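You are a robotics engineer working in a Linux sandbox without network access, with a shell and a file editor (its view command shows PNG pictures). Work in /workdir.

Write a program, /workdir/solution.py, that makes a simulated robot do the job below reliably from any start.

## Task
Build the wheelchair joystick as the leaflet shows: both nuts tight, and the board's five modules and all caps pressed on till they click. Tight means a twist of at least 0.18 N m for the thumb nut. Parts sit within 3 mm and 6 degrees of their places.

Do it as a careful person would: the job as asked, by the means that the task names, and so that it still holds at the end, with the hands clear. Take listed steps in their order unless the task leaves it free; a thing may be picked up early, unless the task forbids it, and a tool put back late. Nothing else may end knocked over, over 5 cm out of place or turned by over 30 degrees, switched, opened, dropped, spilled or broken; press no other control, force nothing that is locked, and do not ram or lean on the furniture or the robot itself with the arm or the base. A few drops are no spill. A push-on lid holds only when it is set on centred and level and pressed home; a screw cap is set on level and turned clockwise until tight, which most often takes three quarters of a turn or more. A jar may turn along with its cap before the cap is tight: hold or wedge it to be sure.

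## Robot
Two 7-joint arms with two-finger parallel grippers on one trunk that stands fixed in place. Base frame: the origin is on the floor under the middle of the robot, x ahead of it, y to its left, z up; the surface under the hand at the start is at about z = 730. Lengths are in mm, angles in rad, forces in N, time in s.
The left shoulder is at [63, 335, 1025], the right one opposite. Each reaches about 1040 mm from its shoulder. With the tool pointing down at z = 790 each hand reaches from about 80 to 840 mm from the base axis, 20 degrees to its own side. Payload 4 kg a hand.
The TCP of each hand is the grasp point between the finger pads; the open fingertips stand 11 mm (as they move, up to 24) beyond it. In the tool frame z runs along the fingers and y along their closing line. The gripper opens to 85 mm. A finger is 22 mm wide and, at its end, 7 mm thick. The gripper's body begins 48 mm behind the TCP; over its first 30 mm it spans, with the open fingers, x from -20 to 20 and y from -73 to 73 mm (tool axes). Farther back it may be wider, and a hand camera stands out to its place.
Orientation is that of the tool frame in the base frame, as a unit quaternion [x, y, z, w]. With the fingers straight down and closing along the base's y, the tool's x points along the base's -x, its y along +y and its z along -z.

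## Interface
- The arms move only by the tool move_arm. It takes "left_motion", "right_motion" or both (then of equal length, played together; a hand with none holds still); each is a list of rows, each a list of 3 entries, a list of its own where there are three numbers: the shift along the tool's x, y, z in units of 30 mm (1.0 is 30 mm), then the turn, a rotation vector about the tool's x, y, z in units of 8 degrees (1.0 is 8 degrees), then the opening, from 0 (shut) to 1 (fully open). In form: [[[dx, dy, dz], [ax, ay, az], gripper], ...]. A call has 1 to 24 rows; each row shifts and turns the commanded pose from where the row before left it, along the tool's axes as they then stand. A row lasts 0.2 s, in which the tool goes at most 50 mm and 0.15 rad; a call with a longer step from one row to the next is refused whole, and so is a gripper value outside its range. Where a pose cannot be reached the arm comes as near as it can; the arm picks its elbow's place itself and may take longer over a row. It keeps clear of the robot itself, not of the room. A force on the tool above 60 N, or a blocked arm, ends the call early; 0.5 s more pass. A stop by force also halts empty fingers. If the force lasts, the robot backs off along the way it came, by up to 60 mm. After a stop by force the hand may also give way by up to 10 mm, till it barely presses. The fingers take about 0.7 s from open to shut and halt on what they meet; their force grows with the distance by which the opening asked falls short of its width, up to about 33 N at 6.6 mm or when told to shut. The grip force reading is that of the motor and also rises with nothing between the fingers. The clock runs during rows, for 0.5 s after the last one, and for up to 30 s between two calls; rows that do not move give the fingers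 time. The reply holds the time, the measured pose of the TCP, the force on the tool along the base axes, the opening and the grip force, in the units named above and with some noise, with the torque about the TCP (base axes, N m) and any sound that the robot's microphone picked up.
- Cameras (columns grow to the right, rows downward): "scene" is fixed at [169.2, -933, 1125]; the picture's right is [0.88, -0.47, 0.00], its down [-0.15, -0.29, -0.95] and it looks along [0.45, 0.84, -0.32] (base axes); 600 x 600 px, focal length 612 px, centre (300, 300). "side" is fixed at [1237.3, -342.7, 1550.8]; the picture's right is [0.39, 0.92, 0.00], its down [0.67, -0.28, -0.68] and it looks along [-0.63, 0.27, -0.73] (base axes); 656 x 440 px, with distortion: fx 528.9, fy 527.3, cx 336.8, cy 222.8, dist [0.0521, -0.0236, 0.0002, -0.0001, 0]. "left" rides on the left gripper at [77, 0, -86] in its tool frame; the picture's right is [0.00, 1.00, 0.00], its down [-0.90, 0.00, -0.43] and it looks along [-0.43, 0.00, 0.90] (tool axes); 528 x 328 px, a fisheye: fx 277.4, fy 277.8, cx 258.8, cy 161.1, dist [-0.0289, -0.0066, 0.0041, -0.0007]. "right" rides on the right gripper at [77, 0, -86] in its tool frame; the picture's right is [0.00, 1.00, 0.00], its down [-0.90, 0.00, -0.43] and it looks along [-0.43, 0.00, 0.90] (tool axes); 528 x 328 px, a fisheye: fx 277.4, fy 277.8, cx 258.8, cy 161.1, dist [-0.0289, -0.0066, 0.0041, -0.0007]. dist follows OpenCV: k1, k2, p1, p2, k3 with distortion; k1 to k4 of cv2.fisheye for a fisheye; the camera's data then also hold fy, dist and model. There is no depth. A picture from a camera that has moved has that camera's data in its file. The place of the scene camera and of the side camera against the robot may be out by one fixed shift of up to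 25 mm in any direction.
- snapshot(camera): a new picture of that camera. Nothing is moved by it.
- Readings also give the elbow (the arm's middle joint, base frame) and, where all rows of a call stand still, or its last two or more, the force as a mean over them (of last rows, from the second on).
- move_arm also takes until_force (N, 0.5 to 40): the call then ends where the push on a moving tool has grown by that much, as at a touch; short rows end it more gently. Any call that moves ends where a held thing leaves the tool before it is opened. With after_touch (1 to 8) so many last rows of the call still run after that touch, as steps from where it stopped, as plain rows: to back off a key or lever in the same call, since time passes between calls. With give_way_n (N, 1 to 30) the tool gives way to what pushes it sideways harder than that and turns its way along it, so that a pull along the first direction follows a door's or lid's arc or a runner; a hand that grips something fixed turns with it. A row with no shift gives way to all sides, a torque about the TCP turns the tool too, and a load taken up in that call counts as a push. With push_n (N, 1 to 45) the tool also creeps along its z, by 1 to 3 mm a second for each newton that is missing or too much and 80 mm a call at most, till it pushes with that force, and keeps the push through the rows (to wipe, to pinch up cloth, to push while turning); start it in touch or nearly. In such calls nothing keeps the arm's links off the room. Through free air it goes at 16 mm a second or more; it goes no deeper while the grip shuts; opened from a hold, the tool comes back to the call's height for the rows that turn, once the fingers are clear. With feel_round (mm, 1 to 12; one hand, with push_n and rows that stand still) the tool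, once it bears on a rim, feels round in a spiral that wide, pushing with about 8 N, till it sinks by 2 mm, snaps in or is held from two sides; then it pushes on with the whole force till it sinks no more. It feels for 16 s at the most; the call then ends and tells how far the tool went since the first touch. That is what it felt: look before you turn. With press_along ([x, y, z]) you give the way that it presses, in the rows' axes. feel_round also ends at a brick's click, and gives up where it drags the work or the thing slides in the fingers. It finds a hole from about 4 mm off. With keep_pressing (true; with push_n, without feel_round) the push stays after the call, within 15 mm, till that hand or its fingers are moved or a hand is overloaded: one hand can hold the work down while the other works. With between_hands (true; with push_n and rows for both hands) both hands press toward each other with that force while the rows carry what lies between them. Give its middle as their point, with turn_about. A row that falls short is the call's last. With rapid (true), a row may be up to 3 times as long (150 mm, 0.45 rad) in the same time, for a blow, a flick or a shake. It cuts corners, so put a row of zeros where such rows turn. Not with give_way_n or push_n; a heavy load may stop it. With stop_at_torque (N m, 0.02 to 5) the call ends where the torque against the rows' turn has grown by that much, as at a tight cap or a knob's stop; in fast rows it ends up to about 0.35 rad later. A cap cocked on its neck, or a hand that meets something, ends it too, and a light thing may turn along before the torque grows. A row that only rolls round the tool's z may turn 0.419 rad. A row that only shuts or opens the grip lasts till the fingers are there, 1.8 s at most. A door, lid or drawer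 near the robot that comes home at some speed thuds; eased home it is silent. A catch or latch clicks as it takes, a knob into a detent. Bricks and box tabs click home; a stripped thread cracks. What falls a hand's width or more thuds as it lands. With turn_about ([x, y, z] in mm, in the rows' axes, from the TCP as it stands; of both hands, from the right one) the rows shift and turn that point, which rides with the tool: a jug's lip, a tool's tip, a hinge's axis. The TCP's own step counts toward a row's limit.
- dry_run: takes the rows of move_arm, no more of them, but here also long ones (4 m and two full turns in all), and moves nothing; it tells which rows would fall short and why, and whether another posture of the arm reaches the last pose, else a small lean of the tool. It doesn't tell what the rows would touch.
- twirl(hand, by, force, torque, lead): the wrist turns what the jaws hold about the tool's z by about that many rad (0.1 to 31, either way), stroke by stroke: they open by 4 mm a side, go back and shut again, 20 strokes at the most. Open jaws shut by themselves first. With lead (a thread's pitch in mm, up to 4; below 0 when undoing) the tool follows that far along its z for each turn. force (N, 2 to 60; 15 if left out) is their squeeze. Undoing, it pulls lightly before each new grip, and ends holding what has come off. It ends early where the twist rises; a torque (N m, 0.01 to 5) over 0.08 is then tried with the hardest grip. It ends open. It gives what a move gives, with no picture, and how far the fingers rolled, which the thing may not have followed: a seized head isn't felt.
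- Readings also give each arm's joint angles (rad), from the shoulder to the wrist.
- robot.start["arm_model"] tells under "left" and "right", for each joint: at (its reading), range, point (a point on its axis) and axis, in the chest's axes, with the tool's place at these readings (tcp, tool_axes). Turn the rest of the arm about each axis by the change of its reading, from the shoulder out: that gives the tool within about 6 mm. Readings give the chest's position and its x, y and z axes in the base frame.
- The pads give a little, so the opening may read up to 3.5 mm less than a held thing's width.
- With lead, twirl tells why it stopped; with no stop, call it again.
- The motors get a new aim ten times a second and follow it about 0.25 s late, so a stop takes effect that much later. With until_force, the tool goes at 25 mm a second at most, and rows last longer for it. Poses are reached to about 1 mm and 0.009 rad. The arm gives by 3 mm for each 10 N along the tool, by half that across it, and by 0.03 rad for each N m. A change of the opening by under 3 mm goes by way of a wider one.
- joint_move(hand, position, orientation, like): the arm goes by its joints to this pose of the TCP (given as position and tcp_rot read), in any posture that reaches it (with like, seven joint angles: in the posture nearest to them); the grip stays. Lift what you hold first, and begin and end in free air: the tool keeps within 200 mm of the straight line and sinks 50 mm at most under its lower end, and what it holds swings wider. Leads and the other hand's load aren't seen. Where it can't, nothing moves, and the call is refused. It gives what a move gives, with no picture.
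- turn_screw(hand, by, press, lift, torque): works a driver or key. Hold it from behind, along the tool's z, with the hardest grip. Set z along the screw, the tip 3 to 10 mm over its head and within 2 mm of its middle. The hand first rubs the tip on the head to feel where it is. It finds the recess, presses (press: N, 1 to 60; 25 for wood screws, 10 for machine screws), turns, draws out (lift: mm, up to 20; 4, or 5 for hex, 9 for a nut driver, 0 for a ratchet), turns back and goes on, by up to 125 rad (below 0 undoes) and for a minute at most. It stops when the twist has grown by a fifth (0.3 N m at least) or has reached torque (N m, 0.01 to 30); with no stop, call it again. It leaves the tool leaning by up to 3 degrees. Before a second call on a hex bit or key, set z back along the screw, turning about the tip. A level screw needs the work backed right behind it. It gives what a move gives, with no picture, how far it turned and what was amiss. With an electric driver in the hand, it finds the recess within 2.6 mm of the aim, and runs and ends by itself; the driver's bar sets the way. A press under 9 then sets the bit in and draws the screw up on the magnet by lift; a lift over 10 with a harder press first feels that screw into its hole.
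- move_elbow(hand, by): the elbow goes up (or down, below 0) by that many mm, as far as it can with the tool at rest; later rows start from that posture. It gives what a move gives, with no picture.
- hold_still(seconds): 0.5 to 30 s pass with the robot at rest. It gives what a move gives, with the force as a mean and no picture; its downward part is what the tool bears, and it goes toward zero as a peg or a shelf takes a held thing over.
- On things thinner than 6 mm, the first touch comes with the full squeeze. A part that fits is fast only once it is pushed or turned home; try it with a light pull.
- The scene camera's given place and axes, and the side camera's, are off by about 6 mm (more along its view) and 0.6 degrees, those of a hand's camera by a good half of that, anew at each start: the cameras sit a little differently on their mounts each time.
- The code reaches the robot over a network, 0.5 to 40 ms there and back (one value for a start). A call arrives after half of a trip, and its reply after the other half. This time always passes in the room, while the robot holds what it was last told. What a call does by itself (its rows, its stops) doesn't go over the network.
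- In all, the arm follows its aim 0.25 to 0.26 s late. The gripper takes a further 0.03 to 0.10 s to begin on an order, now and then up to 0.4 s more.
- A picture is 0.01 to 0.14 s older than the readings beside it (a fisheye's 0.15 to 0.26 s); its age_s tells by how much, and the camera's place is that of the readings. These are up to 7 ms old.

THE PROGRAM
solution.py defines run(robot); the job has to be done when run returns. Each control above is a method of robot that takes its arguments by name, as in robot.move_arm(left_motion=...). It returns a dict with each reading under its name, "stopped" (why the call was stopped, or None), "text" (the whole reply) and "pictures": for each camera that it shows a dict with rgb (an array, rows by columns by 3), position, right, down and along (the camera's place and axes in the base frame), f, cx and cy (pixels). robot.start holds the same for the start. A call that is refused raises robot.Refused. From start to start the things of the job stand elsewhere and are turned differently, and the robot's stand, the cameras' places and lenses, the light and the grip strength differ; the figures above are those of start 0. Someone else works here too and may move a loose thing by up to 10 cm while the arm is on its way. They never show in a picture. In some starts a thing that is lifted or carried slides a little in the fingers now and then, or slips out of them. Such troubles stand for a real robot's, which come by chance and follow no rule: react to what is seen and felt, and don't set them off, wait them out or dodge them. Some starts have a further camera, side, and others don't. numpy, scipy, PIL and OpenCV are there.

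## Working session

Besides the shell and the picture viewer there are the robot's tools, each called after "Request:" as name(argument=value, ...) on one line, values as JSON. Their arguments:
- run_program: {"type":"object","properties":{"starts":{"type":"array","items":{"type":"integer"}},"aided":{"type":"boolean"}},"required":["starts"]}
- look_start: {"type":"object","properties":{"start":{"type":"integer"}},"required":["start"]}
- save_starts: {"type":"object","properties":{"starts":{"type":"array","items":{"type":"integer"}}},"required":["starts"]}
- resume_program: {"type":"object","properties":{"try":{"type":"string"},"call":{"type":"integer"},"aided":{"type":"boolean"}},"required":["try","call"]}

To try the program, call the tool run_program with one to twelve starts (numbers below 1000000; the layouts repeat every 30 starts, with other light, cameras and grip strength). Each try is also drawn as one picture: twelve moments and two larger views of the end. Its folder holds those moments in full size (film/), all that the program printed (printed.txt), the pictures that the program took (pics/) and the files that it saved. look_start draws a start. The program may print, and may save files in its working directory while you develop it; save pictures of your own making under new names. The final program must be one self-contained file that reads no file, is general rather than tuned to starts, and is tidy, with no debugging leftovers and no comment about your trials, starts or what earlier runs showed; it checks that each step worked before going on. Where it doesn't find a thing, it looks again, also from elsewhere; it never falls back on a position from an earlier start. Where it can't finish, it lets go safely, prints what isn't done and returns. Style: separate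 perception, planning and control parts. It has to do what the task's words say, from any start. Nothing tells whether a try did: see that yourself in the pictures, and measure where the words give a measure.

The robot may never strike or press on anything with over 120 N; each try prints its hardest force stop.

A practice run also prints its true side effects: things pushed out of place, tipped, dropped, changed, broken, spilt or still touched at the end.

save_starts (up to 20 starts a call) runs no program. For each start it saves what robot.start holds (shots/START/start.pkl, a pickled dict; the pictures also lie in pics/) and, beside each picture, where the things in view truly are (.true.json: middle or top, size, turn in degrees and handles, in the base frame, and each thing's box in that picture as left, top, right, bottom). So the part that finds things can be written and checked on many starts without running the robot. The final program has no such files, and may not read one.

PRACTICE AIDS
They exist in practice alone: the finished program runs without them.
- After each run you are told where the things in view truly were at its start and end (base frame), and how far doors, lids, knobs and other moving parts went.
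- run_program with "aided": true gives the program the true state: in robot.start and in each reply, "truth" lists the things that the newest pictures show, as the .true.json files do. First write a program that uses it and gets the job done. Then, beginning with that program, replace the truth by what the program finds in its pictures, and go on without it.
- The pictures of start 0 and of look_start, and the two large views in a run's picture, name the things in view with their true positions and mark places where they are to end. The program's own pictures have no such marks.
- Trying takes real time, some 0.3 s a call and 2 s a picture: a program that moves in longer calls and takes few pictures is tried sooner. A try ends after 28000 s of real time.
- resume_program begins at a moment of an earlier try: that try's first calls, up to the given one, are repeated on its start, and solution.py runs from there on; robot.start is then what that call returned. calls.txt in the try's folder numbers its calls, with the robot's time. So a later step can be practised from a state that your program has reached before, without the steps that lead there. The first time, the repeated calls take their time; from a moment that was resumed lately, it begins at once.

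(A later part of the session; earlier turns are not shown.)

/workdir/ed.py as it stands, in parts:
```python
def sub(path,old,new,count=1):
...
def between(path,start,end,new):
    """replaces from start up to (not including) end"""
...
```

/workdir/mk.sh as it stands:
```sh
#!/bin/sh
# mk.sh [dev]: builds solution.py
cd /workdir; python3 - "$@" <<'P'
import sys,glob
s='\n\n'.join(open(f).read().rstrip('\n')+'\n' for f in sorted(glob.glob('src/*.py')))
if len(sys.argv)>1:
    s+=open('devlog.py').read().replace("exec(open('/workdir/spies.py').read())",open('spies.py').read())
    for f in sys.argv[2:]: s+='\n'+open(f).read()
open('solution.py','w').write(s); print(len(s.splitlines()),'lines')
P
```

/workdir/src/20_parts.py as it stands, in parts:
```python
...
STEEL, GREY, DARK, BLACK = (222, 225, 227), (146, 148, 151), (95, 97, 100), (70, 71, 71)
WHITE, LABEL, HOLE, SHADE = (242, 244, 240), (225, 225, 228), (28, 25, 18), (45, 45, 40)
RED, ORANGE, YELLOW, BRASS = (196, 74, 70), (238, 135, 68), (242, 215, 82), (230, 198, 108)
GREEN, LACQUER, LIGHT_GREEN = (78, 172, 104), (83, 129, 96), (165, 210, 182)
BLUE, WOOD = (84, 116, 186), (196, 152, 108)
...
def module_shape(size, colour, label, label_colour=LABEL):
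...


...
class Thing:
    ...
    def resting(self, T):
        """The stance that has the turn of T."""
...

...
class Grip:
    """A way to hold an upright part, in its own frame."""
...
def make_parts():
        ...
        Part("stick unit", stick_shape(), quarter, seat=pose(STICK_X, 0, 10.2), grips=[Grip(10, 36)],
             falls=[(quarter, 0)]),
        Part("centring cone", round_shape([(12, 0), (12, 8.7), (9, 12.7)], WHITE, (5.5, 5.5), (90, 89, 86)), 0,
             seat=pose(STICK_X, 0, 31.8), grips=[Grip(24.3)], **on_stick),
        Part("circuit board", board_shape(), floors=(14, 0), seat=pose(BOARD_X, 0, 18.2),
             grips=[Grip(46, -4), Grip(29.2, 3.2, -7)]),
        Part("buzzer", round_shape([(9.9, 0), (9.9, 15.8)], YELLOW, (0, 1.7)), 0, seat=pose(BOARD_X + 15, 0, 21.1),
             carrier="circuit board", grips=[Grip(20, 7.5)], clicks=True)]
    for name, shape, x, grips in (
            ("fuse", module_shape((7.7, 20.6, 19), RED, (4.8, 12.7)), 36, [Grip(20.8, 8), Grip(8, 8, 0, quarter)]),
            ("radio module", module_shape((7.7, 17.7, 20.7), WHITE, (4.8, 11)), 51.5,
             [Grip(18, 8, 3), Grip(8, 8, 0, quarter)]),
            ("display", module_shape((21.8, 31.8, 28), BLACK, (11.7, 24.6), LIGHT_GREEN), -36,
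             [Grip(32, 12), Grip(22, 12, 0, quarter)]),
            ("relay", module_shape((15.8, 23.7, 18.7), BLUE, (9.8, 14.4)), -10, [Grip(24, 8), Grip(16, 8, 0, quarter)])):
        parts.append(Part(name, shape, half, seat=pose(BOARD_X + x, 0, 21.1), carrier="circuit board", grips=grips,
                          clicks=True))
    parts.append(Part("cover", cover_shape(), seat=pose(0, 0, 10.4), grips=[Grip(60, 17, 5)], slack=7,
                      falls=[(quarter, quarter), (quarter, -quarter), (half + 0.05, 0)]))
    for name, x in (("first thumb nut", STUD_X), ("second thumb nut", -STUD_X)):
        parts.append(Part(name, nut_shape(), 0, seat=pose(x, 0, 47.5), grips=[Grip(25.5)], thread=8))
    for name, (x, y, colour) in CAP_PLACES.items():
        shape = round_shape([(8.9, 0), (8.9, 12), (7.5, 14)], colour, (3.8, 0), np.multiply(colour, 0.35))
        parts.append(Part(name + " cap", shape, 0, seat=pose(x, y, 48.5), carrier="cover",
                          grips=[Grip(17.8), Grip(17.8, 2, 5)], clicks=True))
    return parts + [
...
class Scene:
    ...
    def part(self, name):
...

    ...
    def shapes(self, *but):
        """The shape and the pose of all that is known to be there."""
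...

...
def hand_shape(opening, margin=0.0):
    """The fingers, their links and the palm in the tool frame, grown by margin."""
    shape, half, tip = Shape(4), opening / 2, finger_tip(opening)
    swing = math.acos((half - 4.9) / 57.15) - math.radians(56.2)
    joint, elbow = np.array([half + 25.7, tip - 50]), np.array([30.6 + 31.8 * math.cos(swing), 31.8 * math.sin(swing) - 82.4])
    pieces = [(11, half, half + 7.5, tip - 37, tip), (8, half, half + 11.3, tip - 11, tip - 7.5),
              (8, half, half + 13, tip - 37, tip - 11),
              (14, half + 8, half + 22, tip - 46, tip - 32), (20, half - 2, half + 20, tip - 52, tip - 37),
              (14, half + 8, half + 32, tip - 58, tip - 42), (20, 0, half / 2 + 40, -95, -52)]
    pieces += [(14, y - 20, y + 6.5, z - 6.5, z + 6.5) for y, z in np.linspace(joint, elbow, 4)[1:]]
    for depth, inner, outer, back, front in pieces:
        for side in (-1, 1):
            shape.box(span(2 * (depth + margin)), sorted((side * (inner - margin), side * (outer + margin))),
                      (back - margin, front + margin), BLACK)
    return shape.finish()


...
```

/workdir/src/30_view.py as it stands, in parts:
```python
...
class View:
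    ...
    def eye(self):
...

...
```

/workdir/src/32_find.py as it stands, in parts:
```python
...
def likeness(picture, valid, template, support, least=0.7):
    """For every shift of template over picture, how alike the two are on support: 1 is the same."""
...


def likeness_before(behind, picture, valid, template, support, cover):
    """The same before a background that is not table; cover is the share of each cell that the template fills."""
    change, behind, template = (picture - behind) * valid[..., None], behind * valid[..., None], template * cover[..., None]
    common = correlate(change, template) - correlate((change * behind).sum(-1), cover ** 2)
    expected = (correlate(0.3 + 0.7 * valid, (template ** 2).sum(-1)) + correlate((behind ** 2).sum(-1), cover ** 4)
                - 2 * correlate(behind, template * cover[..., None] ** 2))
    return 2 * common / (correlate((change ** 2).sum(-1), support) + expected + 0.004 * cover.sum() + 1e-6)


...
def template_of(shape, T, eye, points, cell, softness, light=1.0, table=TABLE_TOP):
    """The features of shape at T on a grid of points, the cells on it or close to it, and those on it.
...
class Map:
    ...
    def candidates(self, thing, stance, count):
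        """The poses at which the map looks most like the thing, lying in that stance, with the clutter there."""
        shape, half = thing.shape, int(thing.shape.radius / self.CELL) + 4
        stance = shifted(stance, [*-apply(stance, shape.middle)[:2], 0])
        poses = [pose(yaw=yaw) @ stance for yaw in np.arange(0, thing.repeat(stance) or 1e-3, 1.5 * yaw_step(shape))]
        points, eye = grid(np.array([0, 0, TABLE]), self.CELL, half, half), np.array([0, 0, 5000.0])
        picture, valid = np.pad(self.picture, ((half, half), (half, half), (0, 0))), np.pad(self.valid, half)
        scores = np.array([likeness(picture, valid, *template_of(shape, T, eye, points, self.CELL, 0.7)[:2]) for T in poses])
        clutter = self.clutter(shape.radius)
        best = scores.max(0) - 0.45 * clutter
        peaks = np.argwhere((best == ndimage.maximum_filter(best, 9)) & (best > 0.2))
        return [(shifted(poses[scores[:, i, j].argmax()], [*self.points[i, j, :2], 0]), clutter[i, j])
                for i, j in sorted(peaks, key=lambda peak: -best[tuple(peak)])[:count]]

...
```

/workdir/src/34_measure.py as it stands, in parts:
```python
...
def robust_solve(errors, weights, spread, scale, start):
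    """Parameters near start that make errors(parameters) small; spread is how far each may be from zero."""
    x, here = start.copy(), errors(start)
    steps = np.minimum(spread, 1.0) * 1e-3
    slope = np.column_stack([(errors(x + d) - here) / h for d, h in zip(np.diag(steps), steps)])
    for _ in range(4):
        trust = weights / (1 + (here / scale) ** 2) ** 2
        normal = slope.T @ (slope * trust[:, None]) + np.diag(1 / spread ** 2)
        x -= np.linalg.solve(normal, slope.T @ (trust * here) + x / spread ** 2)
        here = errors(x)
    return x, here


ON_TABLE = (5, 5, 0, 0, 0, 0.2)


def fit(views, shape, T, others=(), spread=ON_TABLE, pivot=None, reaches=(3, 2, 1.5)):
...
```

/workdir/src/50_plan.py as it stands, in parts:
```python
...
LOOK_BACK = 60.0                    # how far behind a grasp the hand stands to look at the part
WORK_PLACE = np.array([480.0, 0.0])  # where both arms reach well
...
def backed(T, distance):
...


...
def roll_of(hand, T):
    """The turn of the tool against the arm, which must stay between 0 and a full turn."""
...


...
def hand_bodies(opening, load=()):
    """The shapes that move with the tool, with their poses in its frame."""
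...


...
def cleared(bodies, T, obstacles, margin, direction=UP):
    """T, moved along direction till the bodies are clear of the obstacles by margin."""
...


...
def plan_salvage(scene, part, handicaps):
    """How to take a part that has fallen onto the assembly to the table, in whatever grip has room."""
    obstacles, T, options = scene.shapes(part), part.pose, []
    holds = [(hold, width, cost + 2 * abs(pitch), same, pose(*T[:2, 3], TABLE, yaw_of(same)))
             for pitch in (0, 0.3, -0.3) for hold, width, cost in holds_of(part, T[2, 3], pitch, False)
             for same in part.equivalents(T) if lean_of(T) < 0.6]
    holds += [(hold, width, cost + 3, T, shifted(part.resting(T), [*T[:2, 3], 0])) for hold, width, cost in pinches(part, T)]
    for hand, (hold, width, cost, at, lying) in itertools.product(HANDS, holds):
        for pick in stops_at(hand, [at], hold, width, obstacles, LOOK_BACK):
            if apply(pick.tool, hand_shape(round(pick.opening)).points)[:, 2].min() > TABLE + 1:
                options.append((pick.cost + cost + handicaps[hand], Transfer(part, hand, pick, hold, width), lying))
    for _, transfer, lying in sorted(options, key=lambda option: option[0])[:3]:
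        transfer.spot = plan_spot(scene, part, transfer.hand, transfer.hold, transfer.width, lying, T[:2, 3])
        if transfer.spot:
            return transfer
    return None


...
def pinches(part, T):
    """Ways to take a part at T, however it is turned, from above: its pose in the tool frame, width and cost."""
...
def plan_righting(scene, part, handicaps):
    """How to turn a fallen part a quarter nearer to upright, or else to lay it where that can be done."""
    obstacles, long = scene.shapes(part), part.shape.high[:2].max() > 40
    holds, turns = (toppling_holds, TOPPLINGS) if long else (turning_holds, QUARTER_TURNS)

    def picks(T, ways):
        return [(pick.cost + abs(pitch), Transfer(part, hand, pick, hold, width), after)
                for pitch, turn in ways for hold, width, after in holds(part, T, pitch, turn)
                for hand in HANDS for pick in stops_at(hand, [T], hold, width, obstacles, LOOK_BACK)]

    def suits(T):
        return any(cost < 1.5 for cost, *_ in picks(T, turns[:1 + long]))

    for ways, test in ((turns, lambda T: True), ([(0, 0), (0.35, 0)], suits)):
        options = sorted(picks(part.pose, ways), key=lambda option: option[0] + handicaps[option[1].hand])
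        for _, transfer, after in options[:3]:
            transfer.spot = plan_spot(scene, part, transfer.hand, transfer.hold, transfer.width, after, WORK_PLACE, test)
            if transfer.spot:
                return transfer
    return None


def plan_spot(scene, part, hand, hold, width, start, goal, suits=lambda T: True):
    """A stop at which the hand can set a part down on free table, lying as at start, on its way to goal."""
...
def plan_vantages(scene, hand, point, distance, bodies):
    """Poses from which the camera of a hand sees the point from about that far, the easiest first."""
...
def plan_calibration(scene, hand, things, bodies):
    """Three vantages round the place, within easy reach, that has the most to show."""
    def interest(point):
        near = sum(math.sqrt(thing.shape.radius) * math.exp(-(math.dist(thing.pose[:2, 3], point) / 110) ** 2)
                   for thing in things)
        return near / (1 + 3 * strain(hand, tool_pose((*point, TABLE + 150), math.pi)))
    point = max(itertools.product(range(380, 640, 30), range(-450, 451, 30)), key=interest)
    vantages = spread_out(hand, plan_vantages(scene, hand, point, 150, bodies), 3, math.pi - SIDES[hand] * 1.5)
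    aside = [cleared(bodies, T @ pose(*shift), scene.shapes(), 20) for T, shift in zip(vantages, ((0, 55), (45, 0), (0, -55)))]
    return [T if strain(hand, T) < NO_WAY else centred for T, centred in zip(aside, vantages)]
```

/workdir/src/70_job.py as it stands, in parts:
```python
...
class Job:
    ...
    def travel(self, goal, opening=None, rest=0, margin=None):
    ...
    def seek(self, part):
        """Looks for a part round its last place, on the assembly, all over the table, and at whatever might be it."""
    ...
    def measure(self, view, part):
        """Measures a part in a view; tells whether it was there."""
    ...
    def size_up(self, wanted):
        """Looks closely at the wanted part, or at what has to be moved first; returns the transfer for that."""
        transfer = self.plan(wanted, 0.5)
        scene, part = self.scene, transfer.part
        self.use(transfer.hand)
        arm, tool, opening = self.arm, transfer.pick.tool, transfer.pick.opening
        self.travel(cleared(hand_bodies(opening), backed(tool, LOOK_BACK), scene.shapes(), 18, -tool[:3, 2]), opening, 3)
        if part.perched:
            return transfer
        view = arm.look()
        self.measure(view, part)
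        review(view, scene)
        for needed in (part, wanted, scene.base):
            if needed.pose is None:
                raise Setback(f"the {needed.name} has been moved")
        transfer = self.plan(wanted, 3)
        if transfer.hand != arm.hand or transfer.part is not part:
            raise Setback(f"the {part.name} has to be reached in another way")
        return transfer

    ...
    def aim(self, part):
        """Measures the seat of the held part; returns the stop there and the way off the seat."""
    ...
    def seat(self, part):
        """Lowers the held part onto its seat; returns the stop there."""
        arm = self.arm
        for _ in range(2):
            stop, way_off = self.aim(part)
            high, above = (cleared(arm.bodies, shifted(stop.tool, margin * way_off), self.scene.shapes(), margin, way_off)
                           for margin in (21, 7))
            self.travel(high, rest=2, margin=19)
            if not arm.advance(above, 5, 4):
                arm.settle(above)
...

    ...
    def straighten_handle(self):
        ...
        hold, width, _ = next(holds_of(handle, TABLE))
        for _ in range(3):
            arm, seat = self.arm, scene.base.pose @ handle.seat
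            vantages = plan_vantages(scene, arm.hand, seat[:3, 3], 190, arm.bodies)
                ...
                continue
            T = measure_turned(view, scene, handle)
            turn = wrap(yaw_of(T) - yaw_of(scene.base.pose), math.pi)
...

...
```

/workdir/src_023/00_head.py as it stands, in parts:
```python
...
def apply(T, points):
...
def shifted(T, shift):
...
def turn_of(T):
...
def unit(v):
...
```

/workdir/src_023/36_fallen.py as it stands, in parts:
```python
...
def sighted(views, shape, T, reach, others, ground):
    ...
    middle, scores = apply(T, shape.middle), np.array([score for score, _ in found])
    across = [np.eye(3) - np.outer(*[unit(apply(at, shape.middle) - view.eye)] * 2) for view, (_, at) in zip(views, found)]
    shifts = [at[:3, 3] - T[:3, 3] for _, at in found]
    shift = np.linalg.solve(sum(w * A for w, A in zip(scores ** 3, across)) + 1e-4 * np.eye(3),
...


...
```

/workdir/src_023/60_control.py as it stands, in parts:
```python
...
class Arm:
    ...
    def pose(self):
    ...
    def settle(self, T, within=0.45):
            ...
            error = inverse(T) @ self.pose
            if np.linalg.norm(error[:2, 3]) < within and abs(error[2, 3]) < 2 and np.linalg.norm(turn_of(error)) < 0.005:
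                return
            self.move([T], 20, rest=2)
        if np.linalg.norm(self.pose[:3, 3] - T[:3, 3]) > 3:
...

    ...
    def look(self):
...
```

```bash
cd /workdir && cat > e1.py <<'P'
from ed import *
sub('20_parts.py','''    for name, shape, x, grips in (
            ("fuse", module_shape((7.7, 20.6, 19), RED, (4.8, 12.7)), 36, [Grip(20.8, 8), Grip(8, 8, 0, quarter)]),
            ("radio module", module_shape((7.7, 17.7, 20.7), WHITE, (4.8, 11)), 51.5,
             [Grip(18, 8, 3), Grip(8, 8, 0, quarter)]),
            ("display", module_shape((21.8, 31.8, 28), BLACK, (11.7, 24.6), LIGHT_GREEN), -36,
             [Grip(32, 12), Grip(22, 12, 0, quarter)]),
            ("relay", module_shape((15.8, 23.7, 18.7), BLUE, (9.8, 14.4)), -10, [Grip(24, 8), Grip(16, 8, 0, quarter)])):
''','''    for name, shape, x, grips in (
            ("fuse", module_shape((7.7, 20.6, 19), RED, (4.8, 12.7)), 36,
             [Grip(20.8, 8), Grip(8, 8, 0, quarter)]),
            ("radio module", module_shape((7.7, 17.7, 20.7), WHITE, (4.8, 11)), 51.5,
             [Grip(18, 8, 3), Grip(8, 8, 0, quarter)]),
            ("display", module_shape((21.8, 31.8, 28), BLACK, (11.7, 24.6), LIGHT_GREEN), -36,
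             [Grip(32, 12), Grip(22, 12, 0, quarter)]),
            ("relay", module_shape((15.8, 23.7, 18.7), BLUE, (9.8, 14.4)), -10,
             [Grip(24, 8), Grip(16, 8, 0, quarter)])):
''')
sub('20_parts.py','''    joint, elbow = np.array([half + 25.7, tip - 50]), np.array([30.6 + 31.8 * math.cos(swing), 31.8 * math.sin(swing) - 82.4])
''','''    joint = np.array([half + 25.7, tip - 50])
    elbow = np.array([30.6 + 31.8 * math.cos(swing), 31.8 * math.sin(swing) - 82.4])
''')
sub('32_find.py','''    change, behind, template = (picture - behind) * valid[..., None], behind * valid[..., None], template * cover[..., None]
''','''    change, behind = (picture - behind) * valid[..., None], behind * valid[..., None]
    template = template * cover[..., None]
''')
sub('32_find.py','''        scores = np.array([likeness(picture, valid, *template_of(shape, T, eye, points, self.CELL, 0.7)[:2]) for T in poses])
''','''        templates = (template_of(shape, T, eye, points, self.CELL, 0.7) for T in poses)
        scores = np.array([likeness(picture, valid, template, support) for template, support, _ in templates])
''')
sub('36_fallen.py','''    across = [np.eye(3) - np.outer(*[unit(apply(at, shape.middle) - view.eye)] * 2) for view, (_, at) in zip(views, found)]
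''','''    sights = [unit(apply(at, shape.middle) - view.eye) for view, (_, at) in zip(views, found)]
    across = [np.eye(3) - np.outer(sight, sight) for sight in sights]
''')
sub('50_plan.py','''    holds += [(hold, width, cost + 3, T, shifted(part.resting(T), [*T[:2, 3], 0])) for hold, width, cost in pinches(part, T)]
''','''    holds += [(hold, width, cost + 3, T, shifted(part.resting(T), [*T[:2, 3], 0]))
              for hold, width, cost in pinches(part, T)]
''')
sub('50_plan.py','''            transfer.spot = plan_spot(scene, part, transfer.hand, transfer.hold, transfer.width, after, WORK_PLACE, test)
''','''            transfer.spot = plan_spot(scene, part, transfer.hand, transfer.hold, transfer.width, after,
                                      WORK_PLACE, test)
''')
sub('50_plan.py','''    aside = [cleared(bodies, T @ pose(*shift), scene.shapes(), 20) for T, shift in zip(vantages, ((0, 55), (45, 0), (0, -55)))]
''','''    aside = [cleared(bodies, T @ pose(*shift), scene.shapes(), 20)
             for T, shift in zip(vantages, ((0, 55), (45, 0), (0, -55)))]
''')
sub('60_control.py','''            if np.linalg.norm(error[:2, 3]) < within and abs(error[2, 3]) < 2 and np.linalg.norm(turn_of(error)) < 0.005:
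                return
''','''            if math.hypot(*error[:2, 3]) < within and abs(error[2, 3]) < 2 and np.linalg.norm(turn_of(error)) < 0.005:
                return
''')
sub('70_job.py','''        self.travel(cleared(hand_bodies(opening), backed(tool, LOOK_BACK), scene.shapes(), 18, -tool[:3, 2]), opening, 3)
''','''        vantage = cleared(hand_bodies(opening), backed(tool, LOOK_BACK), scene.shapes(), 18, -tool[:3, 2])
        self.travel(vantage, opening, rest=3)
''')
sub('70_job.py','''            high, above = (cleared(arm.bodies, shifted(stop.tool, margin * way_off), self.scene.shapes(), margin, way_off)
                           for margin in (21, 7))
''','''            high, above = (cleared(arm.bodies, shifted(stop.tool, margin * way_off), obstacles, margin, way_off)
                           for margin in (21, 7))
''')
sub('70_job.py','''            stop, way_off = self.aim(part)
''','''            stop, way_off = self.aim(part)
            obstacles = self.scene.shapes()
''')
between('70_job.py','''        for _ in range(3):
            arm, seat = self.arm, scene.base.pose @ handle.seat''','''            T = measure_turned''','''        for _ in range(4):
            if scene.base.pose is None:
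                self.seek(scene.base)
            arm, seat = self.arm, scene.base.pose @ handle.seat
            vantages = plan_vantages(scene, arm.hand, seat[:3, 3], 190, arm.bodies)
            _, vantage = min(vantages, key=lambda option: option[0] + 0.3 * abs(roll_of(arm.hand, option[1]) - arm.roll))
            self.travel(vantage, 60, rest=3)
            view = arm.look()
            if not self.measure(view, scene.base):
                continue
''')
P
python3 e1.py; awk 'length>120 {print FILENAME":"FNR": "length}' src/*.py; grep -n "def straighten_handle" -A32 src/70_job.py
```

```text
src/70_job.py:465: 121
456:    def straighten_handle(self):
457-        """Looks at the handle, which turns freely on the stick, and sets it across the base again if need be."""
458-        scene, handle = self.scene, self.scene.part("handle")
459-        hold, width, _ = next(holds_of(handle, TABLE))
460-        for _ in range(4):
461-            if scene.base.pose is None:
462-                self.seek(scene.base)
463-            arm, seat = self.arm, scene.base.pose @ handle.seat
464-            vantages = plan_vantages(scene, arm.hand, seat[:3, 3], 190, arm.bodies)
465-            _, vantage = min(vantages, key=lambda option: option[0] + 0.3 * abs(roll_of(arm.hand, option[1]) - arm.roll))
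466-            self.travel(vantage, 60, rest=3)
467-            view = arm.look()
468-            if not self.measure(view, scene.base):
469-                continue
470-            T = measure_turned(view, scene, handle)
471-            turn = wrap(yaw_of(T) - yaw_of(scene.base.pose), math.pi)
472-            if abs(turn) < 0.05:
473-                return
474-            stops = stops_at(arm.hand, handle.equivalents(T), hold, width, scene.shapes(scene.base), LOOK_BACK)
475-            if stops:
476-                self.travel(backed(stops[0].tool, LOOK_BACK), width + 14)
477-                arm.advance(stops[0].tool, 5, 4)
478-                arm.turn(turn, width - 2, rest=1)
479-                arm.let_go(width + 14)
480-                self.withdraw()
481-        raise Failure("the handle does not stand across the base")
482-
483-    def build(self):
484-        self.survey()
485-        self.assemble()
486-        self.straighten_handle()
487-
488-    def leave(self):
```

```bash
cd /workdir && cat > e1.py <<'P'
from ed import *
sub('70_job.py','''            _, vantage = min(vantages, key=lambda option: option[0] + 0.3 * abs(roll_of(arm.hand, option[1]) - arm.roll))
            self.travel(vantage, 60, rest=3)
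''','''            costs = [cost + 0.3 * abs(roll_of(arm.hand, T) - arm.roll) for cost, T in vantages]
            self.travel(vantages[np.argmin(costs)][1], 60, rest=3)
''')
P
python3 e1.py; cat spies.py; grep -h "> calibrate" runs/0{19,20,21,23,24}_*/log.txt | awk '{print $3}' | sort -n | tail -5
```

```text
_spy('locate', lambda T, view, scene, thing: '%s %s moved %s %s' % (thing.name, _p(T), '' if T is None else _f((T - thing.pose)[:2, 3]), _true(T)))
_spy('calibrate', lambda r, views, things: 'residual %.2f mount %s %s' % (r, _f((inverse(Mount().pose) @ views[0].mount.pose)[:3, 3]), _f(np.degrees(turn_of(inverse(Mount().pose) @ views[0].mount.pose)), 2)))
_spy('review', lambda gone, *a: [t.name for t in gone])
_spy('search', lambda r, table, scene, wanted, *a: ''.join('\n        %s %s %s' % (t.name, _p(t.pose), _true(t.pose)) for t in wanted) if len(wanted) < 4 else 'missing %s' % [t.name for t in wanted if t.pose is None])
_spy('measure_seat', lambda r, view, scene, part: '%s off %s %s' % (part.name, _f((inverse(scene.base.pose @ part.seat) @ r[0])[:3, 3], 2), _p(r[0])))
_spy('plan_transfer', lambda t, scene, part, a: part.name + (' none' if t is None else ' %s cost %.1f open %.1f %s' % (t.hand, t.pick.cost, t.pick.opening, 'ferry to ' + _f(t.spot.tool[:2, 3], 0) if t.spot else '')))
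_spy('plan_stroke', lambda r, *a: '%.2f' % r[1])
_spy('still_there', lambda r, view, scene, part: '%s %s score %.2f off %s' % (part.name, r, *(lambda m: (m[0], _f((m[1] - part.pose)[:2, 3])))(match(view, part.shape, [part.pose], 8, scene.shapes(part), light=0.8))))
_spy('on_its_seat', lambda r, views, scene, part: '%s %s' % (part.name, r))
_spy('find_perched', lambda r, views, scene, part: '%s score %.2f middle %s %s TRUE %s' % (part.name, r[0], _f(apply(r[1], part.shape.middle)), _p(r[1]), _truth_of(part)))
def _truth_of(part):
    key = part.name.replace('first ', '').replace('second ', '')
    return [(_f(t['centre'], 0), t['foot_top_z'], t['yaw'], t['tilt']) for t in _S.get('truth') or [] if t['name'].endswith(key) or t['name'].startswith(key) and key not in ('gaiter', 'handle')]
_spy('measure_turned', lambda T, view, scene, part: '%s %s' % (part.name, _p(inverse(scene.base.pose @ part.seat) @ T)))
residual
residual
residual
residual
residual
```

```bash
cd /workdir && grep -h "> calibrate" runs/0{19,20,21,23,24}_*/log.txt | awk '{print $4}' | sort -n | uniq -c | tail -12; ./mk.sh && cp solution.py solution_clean.py && ./mk.sh dev && rm -rf src_025 && cp -r src src_025 && python3 -c "import solution"
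```

```text
      6 0.33
      7 0.34
      2 0.35
      1 0.36
      2 0.37
      1 0.38
      2 0.39
      2 0.40
      1 0.41
      2 0.43
      2 0.44
      2 0.45
2416 lines
2501 lines
```

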